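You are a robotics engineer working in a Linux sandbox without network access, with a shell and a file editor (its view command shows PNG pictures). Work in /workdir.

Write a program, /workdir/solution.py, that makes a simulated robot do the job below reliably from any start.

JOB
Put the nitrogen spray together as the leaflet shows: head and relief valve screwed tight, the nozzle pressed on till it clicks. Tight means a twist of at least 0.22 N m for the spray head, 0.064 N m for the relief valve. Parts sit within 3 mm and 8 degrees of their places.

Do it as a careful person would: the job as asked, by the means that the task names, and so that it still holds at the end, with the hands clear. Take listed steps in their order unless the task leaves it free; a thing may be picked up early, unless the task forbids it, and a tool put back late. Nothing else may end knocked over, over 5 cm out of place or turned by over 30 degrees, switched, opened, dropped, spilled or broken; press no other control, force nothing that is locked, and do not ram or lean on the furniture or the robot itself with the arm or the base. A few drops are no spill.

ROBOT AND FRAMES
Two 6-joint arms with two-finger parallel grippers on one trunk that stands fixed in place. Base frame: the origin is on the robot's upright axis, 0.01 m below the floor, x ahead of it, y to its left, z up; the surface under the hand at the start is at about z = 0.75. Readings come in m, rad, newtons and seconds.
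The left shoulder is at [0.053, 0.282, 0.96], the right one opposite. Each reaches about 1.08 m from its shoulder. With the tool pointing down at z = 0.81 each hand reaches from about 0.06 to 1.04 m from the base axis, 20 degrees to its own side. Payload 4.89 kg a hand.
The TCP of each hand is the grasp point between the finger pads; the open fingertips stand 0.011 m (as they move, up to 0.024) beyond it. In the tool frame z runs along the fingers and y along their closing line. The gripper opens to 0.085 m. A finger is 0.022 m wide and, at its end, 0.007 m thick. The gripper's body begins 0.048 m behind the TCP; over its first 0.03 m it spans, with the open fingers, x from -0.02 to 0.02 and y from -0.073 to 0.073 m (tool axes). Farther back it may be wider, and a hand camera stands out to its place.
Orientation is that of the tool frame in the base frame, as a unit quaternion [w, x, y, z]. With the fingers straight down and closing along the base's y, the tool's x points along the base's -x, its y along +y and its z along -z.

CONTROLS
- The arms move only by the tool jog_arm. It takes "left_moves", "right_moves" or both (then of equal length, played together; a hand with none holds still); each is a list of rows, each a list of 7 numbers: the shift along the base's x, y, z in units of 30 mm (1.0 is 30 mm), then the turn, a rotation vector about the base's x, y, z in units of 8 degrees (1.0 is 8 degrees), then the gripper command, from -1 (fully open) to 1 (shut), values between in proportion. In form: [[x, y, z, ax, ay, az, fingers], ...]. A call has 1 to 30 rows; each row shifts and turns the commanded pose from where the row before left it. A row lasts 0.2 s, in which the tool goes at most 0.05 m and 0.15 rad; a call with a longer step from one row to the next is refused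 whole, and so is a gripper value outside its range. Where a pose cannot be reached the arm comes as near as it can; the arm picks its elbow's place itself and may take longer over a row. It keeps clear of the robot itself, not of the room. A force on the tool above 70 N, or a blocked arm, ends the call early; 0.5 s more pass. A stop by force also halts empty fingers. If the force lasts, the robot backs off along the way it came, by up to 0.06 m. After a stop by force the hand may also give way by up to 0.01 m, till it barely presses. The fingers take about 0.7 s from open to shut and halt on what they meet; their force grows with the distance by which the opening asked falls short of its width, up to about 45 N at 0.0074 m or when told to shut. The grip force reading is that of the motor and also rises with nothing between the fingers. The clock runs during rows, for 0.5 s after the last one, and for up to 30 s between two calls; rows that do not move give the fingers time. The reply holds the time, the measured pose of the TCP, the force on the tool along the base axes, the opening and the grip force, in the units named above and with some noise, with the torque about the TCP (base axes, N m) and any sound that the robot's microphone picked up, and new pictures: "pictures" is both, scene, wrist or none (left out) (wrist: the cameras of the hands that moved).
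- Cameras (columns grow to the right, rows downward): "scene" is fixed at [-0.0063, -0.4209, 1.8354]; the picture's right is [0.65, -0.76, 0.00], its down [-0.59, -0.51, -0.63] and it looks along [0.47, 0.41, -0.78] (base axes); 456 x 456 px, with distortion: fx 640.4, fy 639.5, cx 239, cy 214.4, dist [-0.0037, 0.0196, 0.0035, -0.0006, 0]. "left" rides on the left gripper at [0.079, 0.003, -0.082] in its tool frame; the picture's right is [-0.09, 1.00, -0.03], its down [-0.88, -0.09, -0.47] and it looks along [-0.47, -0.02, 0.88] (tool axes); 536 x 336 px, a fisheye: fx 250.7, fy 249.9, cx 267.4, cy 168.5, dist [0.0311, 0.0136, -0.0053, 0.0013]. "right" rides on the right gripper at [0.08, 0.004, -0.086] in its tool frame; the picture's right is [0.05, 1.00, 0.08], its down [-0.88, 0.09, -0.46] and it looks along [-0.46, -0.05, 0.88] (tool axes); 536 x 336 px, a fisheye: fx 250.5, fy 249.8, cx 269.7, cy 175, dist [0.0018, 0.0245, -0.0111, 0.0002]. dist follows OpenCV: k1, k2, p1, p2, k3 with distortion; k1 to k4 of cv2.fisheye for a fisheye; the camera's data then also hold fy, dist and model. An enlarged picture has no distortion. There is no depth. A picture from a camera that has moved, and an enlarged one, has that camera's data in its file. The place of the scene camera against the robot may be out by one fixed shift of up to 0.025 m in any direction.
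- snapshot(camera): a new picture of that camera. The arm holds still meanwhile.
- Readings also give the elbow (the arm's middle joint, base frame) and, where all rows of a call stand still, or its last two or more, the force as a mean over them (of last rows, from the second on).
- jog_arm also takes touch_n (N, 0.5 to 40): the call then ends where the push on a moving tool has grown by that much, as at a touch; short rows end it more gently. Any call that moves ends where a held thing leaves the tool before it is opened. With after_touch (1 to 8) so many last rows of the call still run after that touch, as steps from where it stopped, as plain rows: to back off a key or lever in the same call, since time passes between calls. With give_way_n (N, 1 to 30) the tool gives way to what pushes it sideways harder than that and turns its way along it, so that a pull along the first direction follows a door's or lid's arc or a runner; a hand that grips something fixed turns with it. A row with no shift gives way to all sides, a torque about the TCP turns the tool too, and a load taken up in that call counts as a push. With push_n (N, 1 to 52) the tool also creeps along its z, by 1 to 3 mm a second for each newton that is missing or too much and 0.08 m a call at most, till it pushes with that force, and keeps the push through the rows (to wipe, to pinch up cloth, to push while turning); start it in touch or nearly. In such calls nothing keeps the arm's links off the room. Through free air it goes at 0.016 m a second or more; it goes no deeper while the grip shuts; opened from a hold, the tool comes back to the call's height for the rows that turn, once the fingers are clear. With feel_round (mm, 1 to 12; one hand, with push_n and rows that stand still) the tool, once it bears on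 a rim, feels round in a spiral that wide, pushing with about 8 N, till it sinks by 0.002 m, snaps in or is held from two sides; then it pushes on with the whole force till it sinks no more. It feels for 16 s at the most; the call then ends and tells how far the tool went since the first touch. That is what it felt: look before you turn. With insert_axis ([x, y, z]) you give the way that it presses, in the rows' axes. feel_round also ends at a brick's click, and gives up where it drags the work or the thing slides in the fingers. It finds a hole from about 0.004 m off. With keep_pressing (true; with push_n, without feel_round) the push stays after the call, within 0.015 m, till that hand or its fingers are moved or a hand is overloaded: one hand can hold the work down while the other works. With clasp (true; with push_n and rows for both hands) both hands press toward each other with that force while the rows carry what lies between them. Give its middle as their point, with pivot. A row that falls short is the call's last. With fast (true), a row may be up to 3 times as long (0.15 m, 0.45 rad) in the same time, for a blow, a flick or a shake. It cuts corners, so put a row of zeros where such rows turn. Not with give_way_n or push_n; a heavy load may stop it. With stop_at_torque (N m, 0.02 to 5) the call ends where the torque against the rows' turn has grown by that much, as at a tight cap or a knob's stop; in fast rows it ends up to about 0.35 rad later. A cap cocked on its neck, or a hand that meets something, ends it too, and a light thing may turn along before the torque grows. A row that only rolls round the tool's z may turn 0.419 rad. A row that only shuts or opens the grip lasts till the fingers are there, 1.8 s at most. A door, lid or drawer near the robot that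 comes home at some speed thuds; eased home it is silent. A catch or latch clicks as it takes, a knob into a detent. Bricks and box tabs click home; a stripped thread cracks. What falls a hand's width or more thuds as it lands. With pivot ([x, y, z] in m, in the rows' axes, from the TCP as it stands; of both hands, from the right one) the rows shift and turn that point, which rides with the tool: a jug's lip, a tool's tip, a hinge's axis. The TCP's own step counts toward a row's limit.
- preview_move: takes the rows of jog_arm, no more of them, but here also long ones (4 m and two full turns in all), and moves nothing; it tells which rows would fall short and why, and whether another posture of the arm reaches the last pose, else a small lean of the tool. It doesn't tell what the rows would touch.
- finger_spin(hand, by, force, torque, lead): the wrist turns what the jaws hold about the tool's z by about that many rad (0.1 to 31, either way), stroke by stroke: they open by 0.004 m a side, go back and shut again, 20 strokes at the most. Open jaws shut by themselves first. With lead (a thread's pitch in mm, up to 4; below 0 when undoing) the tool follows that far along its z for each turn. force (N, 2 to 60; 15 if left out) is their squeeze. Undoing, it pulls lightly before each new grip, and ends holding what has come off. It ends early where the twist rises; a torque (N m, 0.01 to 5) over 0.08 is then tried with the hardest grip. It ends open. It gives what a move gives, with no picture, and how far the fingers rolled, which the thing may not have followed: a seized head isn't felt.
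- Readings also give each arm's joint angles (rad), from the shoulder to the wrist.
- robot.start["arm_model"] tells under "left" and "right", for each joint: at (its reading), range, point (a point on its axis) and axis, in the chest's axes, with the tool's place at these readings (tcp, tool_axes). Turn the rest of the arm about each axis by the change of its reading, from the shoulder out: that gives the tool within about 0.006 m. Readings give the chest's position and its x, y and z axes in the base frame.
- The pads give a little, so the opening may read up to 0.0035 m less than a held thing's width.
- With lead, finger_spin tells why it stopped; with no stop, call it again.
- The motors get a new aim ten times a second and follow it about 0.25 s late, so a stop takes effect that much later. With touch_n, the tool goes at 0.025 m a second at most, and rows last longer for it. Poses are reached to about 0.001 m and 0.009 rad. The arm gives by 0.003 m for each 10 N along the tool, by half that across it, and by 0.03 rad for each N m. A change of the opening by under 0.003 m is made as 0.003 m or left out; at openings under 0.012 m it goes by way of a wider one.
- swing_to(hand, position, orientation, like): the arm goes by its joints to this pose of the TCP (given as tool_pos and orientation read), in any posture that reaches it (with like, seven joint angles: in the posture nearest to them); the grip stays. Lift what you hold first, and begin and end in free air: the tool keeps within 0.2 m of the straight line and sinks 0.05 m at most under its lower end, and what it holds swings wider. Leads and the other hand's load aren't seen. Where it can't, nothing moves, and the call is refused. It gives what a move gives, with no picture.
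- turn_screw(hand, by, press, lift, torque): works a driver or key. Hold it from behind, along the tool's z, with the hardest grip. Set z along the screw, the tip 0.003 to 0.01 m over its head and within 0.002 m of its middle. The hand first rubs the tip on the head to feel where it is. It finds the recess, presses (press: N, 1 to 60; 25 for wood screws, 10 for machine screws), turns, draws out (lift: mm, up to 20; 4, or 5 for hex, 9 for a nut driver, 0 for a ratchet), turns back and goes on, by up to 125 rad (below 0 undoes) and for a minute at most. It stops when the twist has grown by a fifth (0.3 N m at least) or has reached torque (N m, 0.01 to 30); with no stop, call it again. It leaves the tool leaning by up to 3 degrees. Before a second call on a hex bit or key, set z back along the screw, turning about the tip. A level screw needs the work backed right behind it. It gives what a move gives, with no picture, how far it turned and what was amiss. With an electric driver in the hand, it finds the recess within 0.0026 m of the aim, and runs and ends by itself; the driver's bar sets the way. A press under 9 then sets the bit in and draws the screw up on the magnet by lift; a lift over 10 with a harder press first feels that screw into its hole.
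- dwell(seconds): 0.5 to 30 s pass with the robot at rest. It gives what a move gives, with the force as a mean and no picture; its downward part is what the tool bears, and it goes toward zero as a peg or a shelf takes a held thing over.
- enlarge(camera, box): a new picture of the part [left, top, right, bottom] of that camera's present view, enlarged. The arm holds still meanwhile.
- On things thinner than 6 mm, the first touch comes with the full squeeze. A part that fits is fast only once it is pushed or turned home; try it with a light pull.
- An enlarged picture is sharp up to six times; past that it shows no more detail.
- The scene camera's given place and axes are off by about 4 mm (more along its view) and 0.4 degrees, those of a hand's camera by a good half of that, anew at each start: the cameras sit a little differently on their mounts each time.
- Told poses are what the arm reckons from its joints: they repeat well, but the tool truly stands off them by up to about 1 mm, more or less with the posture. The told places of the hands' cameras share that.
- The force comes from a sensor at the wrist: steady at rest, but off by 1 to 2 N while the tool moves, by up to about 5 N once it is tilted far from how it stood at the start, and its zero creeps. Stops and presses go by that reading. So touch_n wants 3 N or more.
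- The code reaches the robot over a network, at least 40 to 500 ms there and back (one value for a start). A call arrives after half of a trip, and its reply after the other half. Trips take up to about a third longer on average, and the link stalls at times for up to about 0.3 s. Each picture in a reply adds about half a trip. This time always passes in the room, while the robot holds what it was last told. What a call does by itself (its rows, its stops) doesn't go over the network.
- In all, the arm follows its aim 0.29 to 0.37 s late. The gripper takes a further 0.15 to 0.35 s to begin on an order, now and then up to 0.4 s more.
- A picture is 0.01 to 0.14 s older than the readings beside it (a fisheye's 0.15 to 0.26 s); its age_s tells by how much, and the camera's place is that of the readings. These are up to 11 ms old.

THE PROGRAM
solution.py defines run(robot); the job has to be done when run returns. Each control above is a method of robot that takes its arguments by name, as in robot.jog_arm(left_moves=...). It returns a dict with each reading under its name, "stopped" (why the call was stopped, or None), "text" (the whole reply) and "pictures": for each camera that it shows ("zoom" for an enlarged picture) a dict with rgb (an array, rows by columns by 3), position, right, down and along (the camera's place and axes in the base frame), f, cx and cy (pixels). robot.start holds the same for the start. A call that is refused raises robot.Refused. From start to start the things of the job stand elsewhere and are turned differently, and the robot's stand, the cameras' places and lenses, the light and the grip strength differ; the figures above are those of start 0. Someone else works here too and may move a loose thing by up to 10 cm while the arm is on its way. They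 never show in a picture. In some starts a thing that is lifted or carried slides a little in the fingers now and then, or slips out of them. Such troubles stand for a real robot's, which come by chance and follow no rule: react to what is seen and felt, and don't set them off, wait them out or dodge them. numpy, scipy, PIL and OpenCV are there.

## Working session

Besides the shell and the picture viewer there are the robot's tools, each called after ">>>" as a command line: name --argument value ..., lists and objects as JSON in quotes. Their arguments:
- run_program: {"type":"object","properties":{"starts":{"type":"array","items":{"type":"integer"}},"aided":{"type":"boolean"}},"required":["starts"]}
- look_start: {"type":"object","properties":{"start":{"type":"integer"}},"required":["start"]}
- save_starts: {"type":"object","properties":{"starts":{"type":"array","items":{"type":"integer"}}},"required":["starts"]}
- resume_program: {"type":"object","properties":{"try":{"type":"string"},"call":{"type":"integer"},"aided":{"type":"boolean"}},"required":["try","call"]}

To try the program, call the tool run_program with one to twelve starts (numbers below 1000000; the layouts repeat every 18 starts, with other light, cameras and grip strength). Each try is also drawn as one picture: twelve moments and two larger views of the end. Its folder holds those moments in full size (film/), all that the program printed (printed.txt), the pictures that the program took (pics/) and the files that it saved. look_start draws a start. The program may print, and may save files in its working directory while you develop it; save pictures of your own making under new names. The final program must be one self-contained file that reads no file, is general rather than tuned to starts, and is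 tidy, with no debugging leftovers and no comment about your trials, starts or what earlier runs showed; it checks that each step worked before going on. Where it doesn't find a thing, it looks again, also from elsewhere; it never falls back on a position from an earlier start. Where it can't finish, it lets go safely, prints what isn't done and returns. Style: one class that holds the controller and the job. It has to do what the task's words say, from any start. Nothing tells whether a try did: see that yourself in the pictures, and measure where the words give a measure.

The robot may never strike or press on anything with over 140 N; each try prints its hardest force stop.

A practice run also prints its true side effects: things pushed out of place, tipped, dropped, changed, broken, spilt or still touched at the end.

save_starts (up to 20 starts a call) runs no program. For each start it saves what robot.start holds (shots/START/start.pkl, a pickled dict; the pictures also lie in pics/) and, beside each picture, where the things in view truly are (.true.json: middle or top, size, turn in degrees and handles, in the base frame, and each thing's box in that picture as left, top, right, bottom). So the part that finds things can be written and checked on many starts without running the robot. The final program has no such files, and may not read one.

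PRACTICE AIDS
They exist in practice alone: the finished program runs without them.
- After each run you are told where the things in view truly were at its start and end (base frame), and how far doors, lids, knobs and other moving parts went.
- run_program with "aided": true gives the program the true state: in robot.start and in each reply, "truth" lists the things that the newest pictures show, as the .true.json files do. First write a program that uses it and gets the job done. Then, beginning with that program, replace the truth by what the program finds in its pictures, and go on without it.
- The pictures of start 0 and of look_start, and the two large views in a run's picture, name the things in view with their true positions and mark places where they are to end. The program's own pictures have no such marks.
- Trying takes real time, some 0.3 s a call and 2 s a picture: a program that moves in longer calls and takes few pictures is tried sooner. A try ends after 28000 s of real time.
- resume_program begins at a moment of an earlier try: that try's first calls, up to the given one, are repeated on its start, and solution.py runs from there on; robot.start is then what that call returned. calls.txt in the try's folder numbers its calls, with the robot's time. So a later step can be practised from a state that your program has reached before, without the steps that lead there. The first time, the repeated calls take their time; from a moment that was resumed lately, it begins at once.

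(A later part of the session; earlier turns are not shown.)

```bash
cd /workdir; cat dev/m4.py
```

```text
    # ---------------------------------------------------------------- handling parts

    def seat(self, name, level):
        """The part's pose on its seat, at one of the seat's heights."""
        seat = THINGS[name].seat
        under = self.poses[seat.on]
        return pose_of(placed(under, self.metres([seat.x, 0, getattr(seat, level)])), axes_of(Z, under[:3, 0]))

    def is_at_seat(self, name, pose):
        return (THINGS[name].seat.on in self.whole("canister") and pose[2, 2] > 0.8
                and norm(self.focus(name, pose) - self.focus(name, self.seat(name, "loose"))) < 0.035)

    def is_seated(self, name, level="loose", aside=0.003):
        """Whether the part stands straight on its seat, no higher than the given level."""
        pose = self.poses[name]
        if not self.is_at_seat(name, pose):
            return False
        off = self.focus(name, pose) - self.focus(name, self.seat(name, level))
        return norm(off[:2]) < aside and -0.011 < off[2] < 0.002 and pose[2, 2] > np.cos(radians(12))

    def holds(self, pose, place, opening, leans):
        """Tool poses in the part's frame that grip it by a handle, and what speaks against each."""
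        width, front, aside = self.metres([place.width, place.front, RING_WALL * (place.kind == "wall")])
        frame = np.eye(4)
        if place.kind == "endwise":
            frame = pose_of(width / 2 * Z, axes_of(heading(bearing(pose[2, :3]) + pi / 2), Z))
        elif place.kind == "spout":
            frame = pose_of(self.metres(SPOUT_ROOT), axes_of(SPOUT_AXIS, Z))
        pose = pose @ frame
        lying, tilts = place.kind != "wall" and abs(pose[2, 2]) < 0.85, place.tilts
        if not lying:
            leans, tilts = range(0, 360, 15), [90] if place.kind == "wall" else [90, 70] if pose[2, 2] > 0 else [-45]
        lean, tilt, flip = np.array(list(itertools.product(radians(leans), radians(tilts), (1, -1)))).T
        side, cos, sin = heading(bearing(pose[2, :3]) + lean), np.cos(tilt)[:, None], np.sin(tilt)[:, None]
        along = -sin * Z - cos * side
        tip = (front + HALF_FINGER * cos) * Z + HALF_FINGER * (abs(sin) - 1) * side + aside * np.cross(Z, side)
        holds = pose_of(tip - finger_length(width) * along, axes_of(along, flip[:, None] * (sin * side - cos * Z)))
        if not lying:
            return frame @ holds, 0.5 * (pi / 2 - tilt) + 0.5 * (flip < 0)
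        short = np.maximum(0.001 - self.pad_height(pose @ holds, opening), 0) / (side @ pose[2, :3])
        costs = 0.5 * abs(tilt - pi / 4) + 0.5 * (flip < 0) + abs(lean) + 100 * short
        deep_enough = short < HALF_FINGER - min(0.002, width / 3)
        return frame @ shifted(holds, short[:, None] * side)[deep_enough], costs[deep_enough]

    def spins(self, name, way):
        """Turns about the seat's axis with which the part can be put on in this grip, the best first."""
        hand, spins = way.hand, angles(36)
        clear, loose = (spun(self.seat(name, level), spins) @ way.hold for level in ("clear", "loose"))
        high, low = shifted(clear, 0.025 * Z), shifted(loose, way.early * Z)
        room = np.min([self.elbow_room(hand, poses, way.width + spare, [name])
                       for poses, spare in ((high, 0), (low, 0), (low, 0.011), (low @ DRAWN_BACK, 0.011))], axis=0)
        cost = (0.3 * self.effort(hand, clear) - 60 * np.minimum(room, 0.02)
                - 2 * np.minimum(self.posture(hand, clear).slack, 0.5))
        order = np.argsort(cost + (name == "nozzle") * abs(wrap(spins)))
        return spins[order][room[order] > 0]

    def grasps(self, name, pose, variety=0.0, leans=(0,), least=0.0):
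        """Ways to grip the part where it is, with at least so much room to spare, the best first.

        variety shuffles the order, and leans are those of the fingers round a lying part, in degrees.
        """
        known, ways = self.poses[name], []
        self.note(name, pose)
        for (rank, place), spare in itertools.product(enumerate(THINGS[name].handles), (0.018, 0.008)):
            width, early = self.metres([place.width, place.early])
            holds, costs = self.holds(pose, place, width + spare, leans)
            poses, ignore = pose @ holds, [name] if place.kind == "wall" else []
            for hand in HANDS if len(holds) else ():
                room = np.min([self.elbow_room(hand, shifted(poses, lift * Z), width + gap, ignore)
                               for lift, gap in ((0, 0.002), *itertools.product((0, 0.015, 0.03, 0.05), [spare + 0.003]))], 0)
                cost = (costs + rank + (spare < 0.01) + 0.15 * self.effort(hand, poses) - 40 * np.minimum(room, 0.012)
                        - np.minimum(self.posture(hand, poses).slack, 0.5) + self.random.uniform(0, variety, len(poses)))
                ways += [Record(hand=hand, hold=holds[k], width=width, opening=width + spare, early=early,
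                                to_mount=place.to_mount, cost=cost[k] - 1000 * min(room[k], 0))
                         for k in np.flatnonzero(room > least)]
        self.note(name, known)
        return sorted(ways, key=lambda way: way.cost)

    def direct(self, name, ways):
        """Those grasps with which the part can go straight onto its seat."""
        return (way for way in ways if way.to_mount and len(self.spins(name, way)) > 1)

    def held_pose(self, hand):
        return self.tool(hand) @ inv(self.arms[hand].hold)

    def close_up(self, hand, name, pose):
        return self.zoom(hand, self.middle(name, pose), self.metres(1.2 * THINGS[name].span + 30))

    def hover(self, hand, pose, opening, height=0.05):
        """Brings the hand, so far open, to rest over a pose; tells whether it got there."""
        self.park(OTHER[hand])
        self.grip(hand, opening)
        return self.travel(hand, shifted(pose, height * Z), rest=5)

    def pick(self, name, way):
        """From above the part: checks its place, grips and lifts it; tells whether the hand has it."""
        hand, arm, pose = way.hand, self.arms[way.hand], self.poses[name]
        round_from_above = name in ("ring", "valve", "tube") and abs(pose[2, 2]) > 0.85
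        view = self.close_up(hand, name, pose)
        fit = max((self.fit(name, pose, [view], SLIDE if round_from_above else SLIDE_AND_TURN, reaches)
                   for reaches in ((2, 1.5, 1, 0, 0), (10, 8, 6, 4, 3, 2, 1, 0, 0))), key=lambda fit: fit.match)
        if fit.match < GOOD_MATCH:
            return False
        self.note(name, fit.pose)
        grasp = fit.pose @ way.hold
        if self.elbow_room(hand, grasp[None], way.opening, [name])[0] < -0.004:
            return False
        if not self.lower_to(hand, grasp) or not self.close_on(hand, way.width) or self.rise(hand, 0.05):
            self.let_go(hand, way.opening)
            return False
        arm.held, arm.hold, self.news = name, way.hold, ""
        return True

    def close_on(self, hand, width):
        """Shuts the fingers; tells whether they met something of this width."""
        return -min(0.004, 0.6 * width) < self.grip(hand, 0) - width < 0.003

    def lower_to(self, hand, goal):
        """Takes the open fingers straight down to a grasp; tells whether they got there, or nearly."""
        self.move(hand, shifted(goal, np.clip((self.tool(hand) - goal)[2, 3], 0, 0.035) * Z), step=0.008)
        if self.move(hand, goal, step=0.005, touch_n=5):
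            short = (self.tool(hand) - goal)[2, 3]
            self.rise(hand, 0.001)
            return short < 0.002
        self.settle(hand, goal, 0.0006)
        return True

    def load(self, hand, count=1):
        """The push from below and the torque about the vertical on the resting tool, as means of some readings."""
        readings = []
        while len(readings) < count:
            if readings:
                self.follow(hand, [])
            readings.append([self.reading[f"{hand}_{kind}"][2] for kind in ("contact_force", "wrist_torque")])
        push, torque = np.mean(readings, axis=0)
        return Record(push=push, torque=torque)

    def ease(self, hand, free):
        """Takes the push off the tool; free is its load in free air."""
        for _ in range(3):
            push = self.load(hand).push - free.push
            if push > 4:
                self.rise(hand, ARM_GIVE * (push - 2), step=0.006, rest=2)

    def let_go(self, hand, opening=None, backwards=False):
        """Opens the fingers and takes them clear, upwards or back along themselves."""
        arm = self.arms[hand]
        if arm.held:
            self.note(arm.held, self.held_pose(hand))
            if self.has_lost(hand):
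                del self.solids[arm.held]
        arm.held = None
        self.grip(hand, opening or self.width(hand) + 0.011)
        self.move(hand, self.tool(hand) @ DRAWN_BACK if backwards else shifted(self.tool(hand), 0.04 * Z), step=0.012)

    def shoves(self, name):
        """Hands, poses and shifts with which shut fingertips can push a part to a better place; the best first.

        An upright side of the pads pushes best, as a face that overhangs a round part soon jams on it.
        """
        body, middle = self.spheres(name, self.poses[name]), self.middle(name, self.poses[name])
        off, radii, choices = body[:, :3] - middle, body[:, 3], []
        leans = list(itertools.product((-40, -20, 0, 20, 40), range(-54, 55, 18), (0, 90, 180, 270)))
        axes = Rotation.from_euler("YXZ", leans, degrees=True).as_matrix()
        for way in heading(angles(24)):
            path = np.linspace(middle, middle + 0.045 * way, 6)
            room = (self.gap(path[:, None] + off, [name]) - radii).min(axis=1)
            if room.min() < min(room[0], 0) - 0.001 or (self.height(path[-1] + off) - radii).min() < -0.004:
                continue
            merit = min(room[-1], 0.05) - 2 * max(self.overreach(path[-1] + 0.08 * Z) + 0.06, 0)
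            aside = abs(off @ np.cross(way, Z)) - radii
            rear, touch = ((off @ way - radii)[aside < limit].min(initial=0) for limit in (0.014, 0))
            poses = pose_of(middle + (rear - 0.017) * way, axes_of(-Z, way) @ axes) @ pose_of(-finger_length(0) * Z)
            shift = (touch - rear + 0.054) * way
            low = np.minimum(self.pad_height(poses, 0), self.pad_height(shifted(poses, shift), 0))
            for hand in HANDS:
                free = shifted(poses, (0.0025 - low)[:, None] * Z)
                for share, lift in ((0, 0), (1, 0), (0.33, 0), (0.67, 0), (0, 0.05), (1, 0.05)):
                    there = shifted(free, share * shift + lift * Z)
                    free = free[self.elbow_room(hand, there, 0, [name] if share else []) > 0.001]
                costs = 0.1 * self.effort(hand, free) - 30 * merit + 3 * abs(free[:, :3, 2] @ way)
                costs += 0.5 * abs(free[:, :3, 1] @ way)
                choices += [(cost, hand, pose, shift) for cost, pose in zip(costs, free)]
        return [choice[1:] for choice in sorted(choices, key=lambda choice: choice[0])]

    def shove(self, name):
        """Pushes a part out of a place where it cannot be gripped."""
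        for hand, pose, shift in self.shoves(name)[:4]:
            if self.hover(hand, pose, 0):
                if self.lower_to(hand, pose):
                    self.move(hand, shifted(pose, shift), step=0.004, touch_n=8)
                    self.note(name, shifted(self.poses[name], 0.7 * (self.tool(hand) - pose)[:3, 3]))
                self.rise(hand, 0.05)
                return

    def draw_canister_near(self):
        """Moves the canister a little, if it stands too far off to be worked on from above."""
        shifts = np.vstack([far * heading(angles(16)) for far in np.arange(0, 0.11, 0.02)])
        for attempt in range(3):
            pose = self.poses["canister"]
            excess = self.overreach(pose[:3, 3] + shifts + 0.25 * Z)
            if excess[0] < -0.024:
                return
            room = self.gap(pose[:3, 3] + np.multiply.outer([0.5, 1], shifts), ["canister"]).min(axis=0)
            shift = shifts[np.argmin(np.maximum(excess, -0.035) - 2 * np.minimum(room, 0.045) + 0.1 * norm(shifts))]
            for way in self.grasps("canister", pose, attempt)[:4]:
                grasp = pose @ way.hold
                if self.hover(way.hand, grasp, way.opening):
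                    if self.lower_to(way.hand, grasp) and self.close_on(way.hand, way.width):
                        self.move(way.hand, *shifted(grasp, [0.004 * Z, 0.004 * Z + shift, shift]), touch_n=15)
                        self.note("canister", shifted(pose, (self.tool(way.hand) - grasp)[:3, 3] * (1 - Z)))
                    self.let_go(way.hand, way.opening)
                    break
            self.find_canister_again()

    def resting_places(self, hand):
        """Poses on free spots in which the held part can be laid down, the best first."""
        arm, board = self.arms[hand], self.poses["board"]
        name, spots = arm.held, placed(board, grid([-0.2, -0.18, 0], [0.21, 0.19, 0.01], 0.06).reshape(-1, 3))
        body, choices = self.spheres(name, np.eye(4)), []
        for rank, rise in enumerate(radians(THINGS[name].rests)):
            across = heading(angles(12) + pi / 2)
            axes = axes_of(np.cos(rise) * heading(angles(12)) + np.sin(rise) * Z, np.array([across, -across]))
            poses = pose_of(spots[:, None, None], axes).reshape(-1, 4, 4)
            poses = spun(poses, pi / 2 - bearing(arm.hold[:3] @ [0.01, 0, 1, 0]))
            poses = shifted(poses, poses[:, :3, 3] - self.middle(name, poses))
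            points = placed(poses, body[:, :3])
            drop = self.height(points * (1 - Z) + self.floor * Z)
            poses = shifted(poses, (self.floor - drop - points[..., 2] + body[:, 3]).max(axis=1)[:, None] * Z)
            room = (self.gap(placed(poses, body[:, :3]), [name]) - body[:, 3]).min(axis=1)
            poses, room = (each[(room > 0.02) & (np.ptp(drop, axis=1) < 0.001)] for each in (poses, room))
            free = np.min([self.elbow_room(hand, shifted(poses @ arm.hold, lift * Z), self.width(hand) + 0.012, [name])
                           for lift in (0.002, 0.05)], axis=0) > 0
            cost = (rank + norm((poses - self.tool(hand))[:, :2, 3]) / 2 + norm((poses - board)[:, :2, 3])
                    - 3 * np.minimum(room, 0.07) + self.random.uniform(0, 0.1, len(poses)))
            choices += zip(cost[free], poses[free])
        return [pose for _, pose in sorted(choices, key=lambda choice: choice[0])]

    def put_down(self, hand):
        """Lays the held part down, if possible so that it can next go straight onto its seat."""
        name, poses = self.arms[hand].held, []
        if not self.has_lost(hand):
            self.park(OTHER[hand])
            poses = self.resting_places(hand)
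        handy = (pose for pose in poses[:60] if any(self.direct(name, self.grasps(name, pose))))
        for pose in itertools.chain(itertools.islice(handy, 3), poses[:40:4]):
            if self.travel(hand, shifted(pose @ self.arms[hand].hold, 0.03 * Z)) or self.has_lost(hand):
                break
        if not self.has_lost(hand):
            body = self.spheres(name, self.held_pose(hand))
            self.rise(hand, (body[:, 3] - self.height(body[:, :3])).max() - 0.006, step=0.002, touch_n=4)
        self.let_go(hand)

    def has_lost(self, hand):
        return self.width(hand) < 0.001 or "left the tool" in self.news

    def side_view(self, hand, point, size):
        """A view of what the hand is doing at a point, taken by the other hand from across its own line of sight."""
        helper = OTHER[hand]
        own = unit((self.tool(hand) @ self.arms[hand].mount)[:3, 3] - point)
        ignore = [self.arms[hand].held, "canister", "ring", "tube"]
        options = [self.viewpoints(helper, point, distance, (38, 24), ignore) for distance in (0.26, 0.34, 0.45)]
        poses, sights, cramped = map(np.concatenate, zip(*options))
        cost = 0.5 * self.effort(helper, poses) + 3 * cramped + 3 * (sights @ own) ** 2 + 4 * norm(poses[:, :3, 3] - point)
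        return [] if self.go_to_best(helper, poses, cost) is None else [self.zoom(helper, point, size)]

    def track_canister(self, views, needed=1):
        """Refits the canister with all that is on it; gives the views that show it, each made to agree with it."""
        freedom = SLIDE_AND_TURN if "head" in self.fitted else SLIDE
        pose, agreeing = self.fit("canister", self.poses["canister"], views, freedom, (4, 3, 3, 2, 2)).pose, []
        for view in views:
            sideways = axes_of(self.middle("canister", pose) - view.camera[:3, 3], X + Y).T[:2] @ SHIFT
            fit = self.fit("canister", pose, [view], sideways, (3, 2, 1, 0, 0))
            if fit.match > 0.35:
                agreeing.append(Record(**{**vars(view), "camera": shifted(view.camera, (pose - fit.pose)[:3, 3])}))
        if len(agreeing) < needed:
            return []
        self.note("canister", pose)
        return agreeing

    def take_aim(self, hand):
        """Measures seat and held part in the same views; names the one that is not where it should be, if any."""
        arm, name, pose = self.arms[hand], self.arms[hand].held, self.held_pose(hand)
        self.note(name, pose)
        low = max(self.seat(name, "mouth")[2, 3], self.seat("ring", "mouth")[2, 3]) - 0.02
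        high = (self.spheres(name, pose) @ [0, 0, 1, 1]).max()
        centre, size = np.array([*pose[:2, 3], (low + high) / 2]), max(high - low, 0.06) + 0.03
        side = self.side_view(hand, centre, size)
        views = [self.zoom(hand, centre, size), *side]
        if not self.track_canister(views):
            return "canister"
        x, y, z = self.tool(hand)[:3, :3].T
        between_pads = np.array([[*x, 0, 0, 0], [*y, 0, 0, 0], [*z, 0, 0, 0], [0, 0, 0, *y],
                                 [0, 0, 0, *pose[:3, 2] * (name in ("head", "nozzle"))]])
        fit = self.fit(name, pose, views, between_pads)
        if fit.match < 0.6:
            slides = itertools.product((-0.005, 0, 0.005), (-0.005, 0, 0.005), (-0.24, -0.16, -0.08, 0, 0.08, 0.16, 0.24))
            fits = [self.fit(name, self.tool(hand) @ pose_of([a, 0, b], turned(turn * Y)) @ inv(arm.hold), views,
                             between_pads, (5, 3, 2)) for a, b, turn in slides]
            again = self.fit(name, max(fits, key=lambda fit: fit.match).pose, views, between_pads)
            fit = again if again.match > fit.match + 0.05 else fit
        if fit.match < 0.35:
            return name
        arm.hold = inv(fit.pose) @ self.tool(hand)
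        return None

    def insert(self, name, way, spin, offsets):
        """Lowers the held part onto its seat, trying each sideways offset; tells whether it went in."""
        hand, push = way.hand, THINGS[name].seat.push
        clear, mouth, loose = (spun(self.seat(name, level), spin) @ way.hold for level in ("clear", "mouth", "loose"))
        end = shifted(loose, way.early * Z)
        self.move(hand, clear, step=0.006)
        if self.move(hand, shifted(mouth, 0.003 * Z), step=0.005, touch_n=5):
            return False
        for off in offsets:
            self.settle(hand, shifted(mouth, 0.0025 * Z + off), 0.0004)
            free = self.load(hand)
            self.rise(hand, (end - self.tool(hand))[2, 3] - 0.002 - ARM_GIVE * push, step=0.0012, touch_n=push)
            short = (self.tool(hand) - end)[2, 3]
            self.ease(hand, free)
            if short < min(0.5 * (mouth - loose)[2, 3], 0.004) or self.has_lost(hand):
                return True
            self.rise(hand, (mouth - self.tool(hand))[2, 3] + 0.0025)
        return False

    def put_on(self, name, way):
        """Carries the held part to its seat and sets it on; tells whether it went in."""
        hand, spin = way.hand, None
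        for attempt in range(5):
            spins = self.spins(name, way)
            if spin not in spins:
                self.park(OTHER[hand])
                spin = next((spin for spin in spins[:9:3] if not self.has_lost(hand) and self.travel(
                    hand, shifted(spun(self.seat(name, "clear"), spin) @ way.hold, 0.02 * Z))), None)
            if spin is None or self.move(hand, spun(self.seat(name, "clear"), spin) @ way.hold, step=0.008, rest=3):
                return False
            missing, way.hold = self.take_aim(hand), self.arms[hand].hold
            if missing == name or self.has_lost(hand):
                return False
            if missing:
                self.rise(hand, 0.04)
                self.find_canister_again()
                spin = None
            offsets = [0 * Z, *0.001 * heading(angles(4) + attempt)][:5 if attempt else 1]
            if spin in self.spins(name, way) and self.insert(name, way, spin, offsets):
                return True
        self.rise(hand, (self.seat(name, "clear") - self.held_pose(hand))[2, 3] + 0.02)
        return False

    def mount(self, name):
        """Brings a part from wherever it is onto its seat."""
        for attempt in range(12):
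            if name not in self.solids:
                self.search(name)
            if self.is_seated(name):
                self.count_as_fitted(name)
                return
            ways = self.grasps(name, self.poses[name], 0.25 * attempt)
            if len(ways) < 4 or attempt > 3:
                ways = self.grasps(name, self.poses[name], 0.25 * attempt, range(-40, 41, 10), -0.003)
            direct = list(itertools.islice(self.direct(name, ways), 3))
            way = next((way for way in direct + ways[:4]
                        if self.hover(way.hand, self.poses[name] @ way.hold, way.opening)), None)
            if way is None:
                self.shove(name)
            elif self.pick(name, way):
                if any(way is each for each in direct) and self.put_on(name, way):
                    self.let_go(way.hand, backwards=True)
                    self.note(name, shifted(self.poses[name], (self.seat(name, "loose") - self.poses[name])[:3, 3]))
                else:
                    self.put_down(way.hand)
            self.look_again(name)
        raise RuntimeError(f"the {name} could not be set on its seat")

    def find_canister_again(self):
        top = self.poses["head"][:3, 3] + 0.02 * Z if "head" in self.fitted else self.seat("ring", "mouth")[:3, 3]
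        if not self.inspect_canister(top):
            self.search("canister")

    def look_again(self, name):
        """Looks for a part where it was last, and forgets its place if it is not there."""
        pose, canister = self.poses[name], self.poses["canister"]
        found = self.inspect(name, self.focus(name, pose), pose)
        if not found and self.is_at_seat(name, pose):
            self.count_as_fitted(name)
            views = self.overview(pose[:3, 3])
            moved = [place for place in self.candidates("canister", views) if norm((place - canister[:3, 3])[:2]) > 0.02]
            found = any(self.inspect_canister(place) for place in moved)
            self.count_as_fitted(name, False)
            found = found and self.inspect(name, self.focus(name, self.poses[name]), self.poses[name])
        if not found:
            self.solids.pop(name, None)
```

```bash
cd /workdir; cat dev/m5.py dev/m9.py; cat dev/mc.py; cat dev/o.sh dev/go.sh dev/mk.sh
```

```text
    # ---------------------------------------------------------------- screwing and pressing

    def crown(self, name):
        """Tool pose that grips a seated part from above, and the openings at which it holds and clears it."""
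        width, front, opening = self.metres(THINGS[name].crown)
        pose = self.poses[name]
        return pose_of(pose[:3, 3] + (front + finger_length(width)) * Z, axes_of(-Z, pose[:3, 0])), width, opening

    def strokes(self, name, hand, count, first=0.0):
        """Count grips evenly round a seated part, and how far each can be turned back and on; both 0 if it is barred."""
        pose, _, opening = self.crown(name)
        poses = spun(pose, first + angles(72))
        order = np.argsort(self.posture(hand, poses).roll)
        room = np.min([self.elbow_room(hand, shifted(poses[order], lift * Z), opening, [name]) for lift in (0, 0.045)], 0)
        barred = np.flatnonzero(np.pad(room <= 0, 1, constant_values=True)) - 1
        places = np.argsort(order)[::72 // count]
        back = places - barred[np.searchsorted(barred, places, "right") - 1] - 1
        on = barred[np.searchsorted(barred, places)] - places - 1
        return poses[::72 // count], *radians(5) * np.maximum([back, on], 0)

    def take_hold(self, name, hand, pose, readings=1):
        """Grips a seated part from above; gives the tool's load just before, or None if it did not get the part."""
        _, width, opening = self.crown(name)
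        hold = inv(self.poses[name]) @ pose
        if norm((self.tool(hand) - pose)[:3, 3]) < 0.006:
            there = not self.move(hand, pose, rest=4)
        else:
            there = self.hover(hand, pose, opening, 0.04)
        if (there and self.track_canister([self.zoom(hand, self.poses[name][:3, 3], 0.1)])
                and self.lower_to(hand, self.poses[name] @ hold)):
            free = self.load(hand, readings)
            if self.close_on(hand, width):
                return free
        return None

    def turn_with(self, name, hand, before):
        """Notes that a seated part has turned with the tool since that stood at the given pose."""
        turn = np.diff(self.posture(hand, np.array([before, self.tool(hand)])).roll)[0]
        pitch = self.metres(THINGS[name].thread.pitch) if name != "nozzle" else 0
        sunk = min(pitch * turn / (2 * pi), (self.poses[name] - self.seat(name, "home"))[2, 3])
        self.note(name, shifted(spun(self.poses[name], -turn), -sunk * Z))
        self.count_as_fitted(name)

    def run_down(self, hand, thread, angle, free):
        """Turns the gripped part briskly; tells whether it met resistance."""
        rows = int(angle / radians(5)) + 1
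        for steps in np.array_split(np.full(rows, angle / rows), rows // 24 + 1):
            stopped = self.follow(hand, spun(self.tool(hand), np.cumsum([0, 0, 0, *steps])), rest=3,
                                  push_n=thread.push, stop_at_torque=thread.snug)
            if stopped or self.load(hand).torque - free.torque > thread.snug + 0.04:
                return True
        return False

    def tighten(self, hand, thread, angle, free, wanted):
        """Turns the gripped part in small steps till it bears the torque wanted; gives the most that it surely bore."""
        self.follow(hand, [], rest=5, push_n=thread.final_push)
        torques, borne = [0, 0], 0
        for _ in range(int(angle / thread.step)):
            self.follow(hand, [spun(self.tool(hand), thread.step)], rest=0, push_n=thread.final_push)
            torques.append(self.load(hand).torque - free.torque)
            borne = max(borne, torques[-1] - TORQUE_NOISE, np.mean(torques[-3:]) - TORQUE_NOISE / 2)
            if borne > wanted:
                break
        return borne

    def screw(self, name):
        """Turns a seated part down, stroke by stroke, till it is tight; tells whether it got tight.

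        The hand bears down all the while, so that the canister's foot does not turn on the board.
        """
        thread, grips = THINGS[name].thread, (2, pi / 2) if name == "head" else (72,)
        hand = max(self.nearer_first(self.poses[name][:3, 3]), key=lambda hand: min(self.strokes(name, hand, 72)[2].max(), 5))
        snug, tight, wanted = False, False, 1.6 * thread.tight
        for _ in range(16):
            poses, _, room = self.strokes(name, hand, *grips)
            if room.max() < radians(20):
                raise RuntimeError(f"there is no room to turn the {name}")
            free = self.take_hold(name, hand, poses[room.argmax()], 6 if snug else 1)
            if not free:
                break
            before = self.tool(hand)
            if snug:
                borne = self.tighten(hand, thread, min(room.max(), 12 * thread.step), free, wanted)
                snug, tight, wanted = borne > thread.tight / 3, borne > wanted, (wanted + 1.1 * thread.tight) / 2
            else:
                snug = self.run_down(hand, thread, room.max(), free)
            self.turn_with(name, hand, before)
            self.ease(hand, free)
            self.grip(hand, self.crown(name)[2])
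            if tight:
                break
        self.let_go(hand, self.crown(name)[2])
        return tight

    def press(self, name):
        """Turns the seated nozzle to point away from the valve and presses it on; tells whether it clicked."""
        wanted = wrap(bearing(self.poses[name][:3, 0]) - bearing(self.seat(name, "home")[:3, 0]))
        choices = [(abs(turn - wanted) + 0.2 * rank + 0.02 * self.effort(hand, [pose])[0], hand, pose, turn)
                   for rank, hand in enumerate(self.nearer_first(self.poses[name][:3, 3]))
                   for pose, back, on in zip(*self.strokes(name, hand, 2)) if back + on
                   for turn in [np.clip(wanted, -back, on)]]
        if not choices:
            raise RuntimeError(f"there is no room to press the {name} on")
        _, hand, pose, turn = min(choices, key=lambda choice: choice[0])
        free = self.take_hold(name, hand, pose)
        if free:
            before = self.tool(hand)
            self.move(hand, spun(before, turn), step=0.012, push_n=8)
            self.turn_with(name, hand, before)
            for push in (20, 35, 52):
                self.follow(hand, [], rest=8, push_n=push)
                if "snap" in self.news:
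                    break
            self.note(name, shifted(self.poses[name], (self.tool(hand) - before)[2, 3] * Z))
            self.ease(hand, free)
        self.let_go(hand, self.crown(name)[2])
        return "snap" in self.news

    # ---------------------------------------------------------------- the job

    def is_home(self, name):
        turn = turn_between(self.poses[name], self.seat(name, "home"))[2] if name == "nozzle" else 0
        return name in self.solids and self.is_seated(name, "home") and abs(turn) < radians(4)

    def fit_part(self, name):
        """Sets a part on its seat, fastens it if it has to be, and sees that it is home."""
        fasten = {"head": self.screw, "valve": self.screw, "nozzle": self.press}.get(name)
        for _ in range(4):
            self.mount(name)
            if not fasten:
                return
            fast = fasten(name)
            self.count_as_fitted(name, False)
            self.look_again(name)
            if fast and self.is_home(name):
                self.count_as_fitted(name)
                return
        raise RuntimeError(f"the {name} did not go home")

    def clear_hands(self):
        for hand in HANDS:
            if self.arms[hand].held:
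                self.put_down(hand)
            elif self.arms[hand].opening == 0:
                self.let_go(hand)
        for hand in HANDS:
            self.park(hand) or self.rise(hand, 0.1, touch_n=8)

    def assemble(self):
        to_do = list(PARTS)
        try:
            self.survey()
            self.draw_canister_near()
            while to_do:
                self.fit_part(to_do[0])
                print(f"The {to_do.pop(0)} is in place.")
        except Exception as trouble:
            print(f"Stopped: {trouble}. Not done: {', '.join(to_do)}.")
        self.clear_hands()


def run(robot):
    SprayAssembly(robot).assemble()
import multiprocessing as mp
F=[f for f in sorted(glob.glob('/workdir/runs/03[01]_start*/0[78]_pick_ring.pkl'))]
def job(k,show=False):
    rng=np.random.default_rng(k); t=time.time()
    s,V,d=load(F[k%len(F)][14:-4]); m=mocked(s); L=[]; s.p=lambda *a:L.append(' '.join(str(x)[:60] for x in a)); s.st=lambda h,t:L.append(t)
    for h in HANDS: s.rise(h,.1); s.park(h)
    sh=rng.uniform(-.04,.04,3)*[1,1.5,0]
    for n in list(s.poses): s.note(n,shifted(s.poses[n],sh))
    s.leaflet[:,3]+=s.leaflet[:,:3]@sh
    for n in PARTS[1:]: s.solids.pop(n,None)
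    for name in PARTS[1:]:
        body=s.spheres(name,np.eye(4))
        while True:
            rise=radians(THINGS[name].rests[0]); a=rng.uniform(0,2*pi)
            xy=[rng.uniform(-.2,.21),rng.uniform(.03,.13) if name in('head','tube') else rng.uniform(-.15,.02),0]
            P=pose_of(placed(s.poses['board'],np.array(xy)),axes_of(np.cos(rise)*heading(a)+np.sin(rise)*Z,heading(a+pi/2)*rng.choice([1,-1]))); P=shifted(P,P[:3,3]-s.middle(name,P))
            pts=placed(P,body[:,:3]); P=shifted(P,(s.floor-s.height(pts*(1-Z)+s.floor*Z)-pts[:,2]+body[:,3]).max()*Z)
            if (s.gap(placed(P,body[:,:3]),[name])-body[:,3]).min()>(.005 if name in('head','tube') else .014) and s.overreach(s.middle(name,P)+.03*Z)<.018: break
        s.note(name,P)
    done=0; err=''
    try:
        s.draw_canister_near()
        for n in PARTS: m.turn=0; s.fit_part(n); done+=1
    except RuntimeError as e:
        b=s.spheres(n,s.poses[n]); err='%s at %s g%.0f o%.0f can %s'%(e,mm(placed(inv(s.poses['board']),s.middle(n,s.poses[n]))[:2]),1000*(s.gap(b[:,:3],[n])-b[:,3]).min(),1000*s.overreach(s.middle(n,s.poses[n])+.03*Z),s.poses['canister'][:2,3].round(2))
    except Exception: err=traceback.format_exc(limit=-2)
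    if show: print('\n'.join(L)); return s
    return k,err,sum('put down' in l for l in L),sum('shove to' in l for l in L),sum('no route' in l for l in L),round(time.time()-t)
def mc(ks):
    R=[]
    with mp.Pool(2) as p:
        for r in p.imap_unordered(job,ks):
            R.append(r)
            if r[1] or r[2]>5 or r[5]>40: print(*r,flush=True)
    print(len(R),'runs',sum(bool(r[1]) for r in R),'failed',sum(r[3]>0 for r in R),'shoved',np.bincount([r[2] for r in R]))
#!/bin/bash
cd /workdir; cat dev/m[0-8].py dev/dbg.py dev/off.py - > /tmp/t.py; mkdir -p /tmp/off; cd /tmp/off; OMP_NUM_THREADS=1 OPENBLAS_NUM_THREADS=1 python3 /tmp/t.py
#!/bin/bash
cd /workdir/dev; ./mk.sh < t1.py; cd ..; sed -i 's/for attempt in range(12):/for attempt in range(7):/' solution.py; python3 -m py_compile solution.py; date
#!/bin/bash
cd /workdir; cat dev/m[0-8].py dev/dbg.py - > solution.py; python3 -m py_compile solution.py
```

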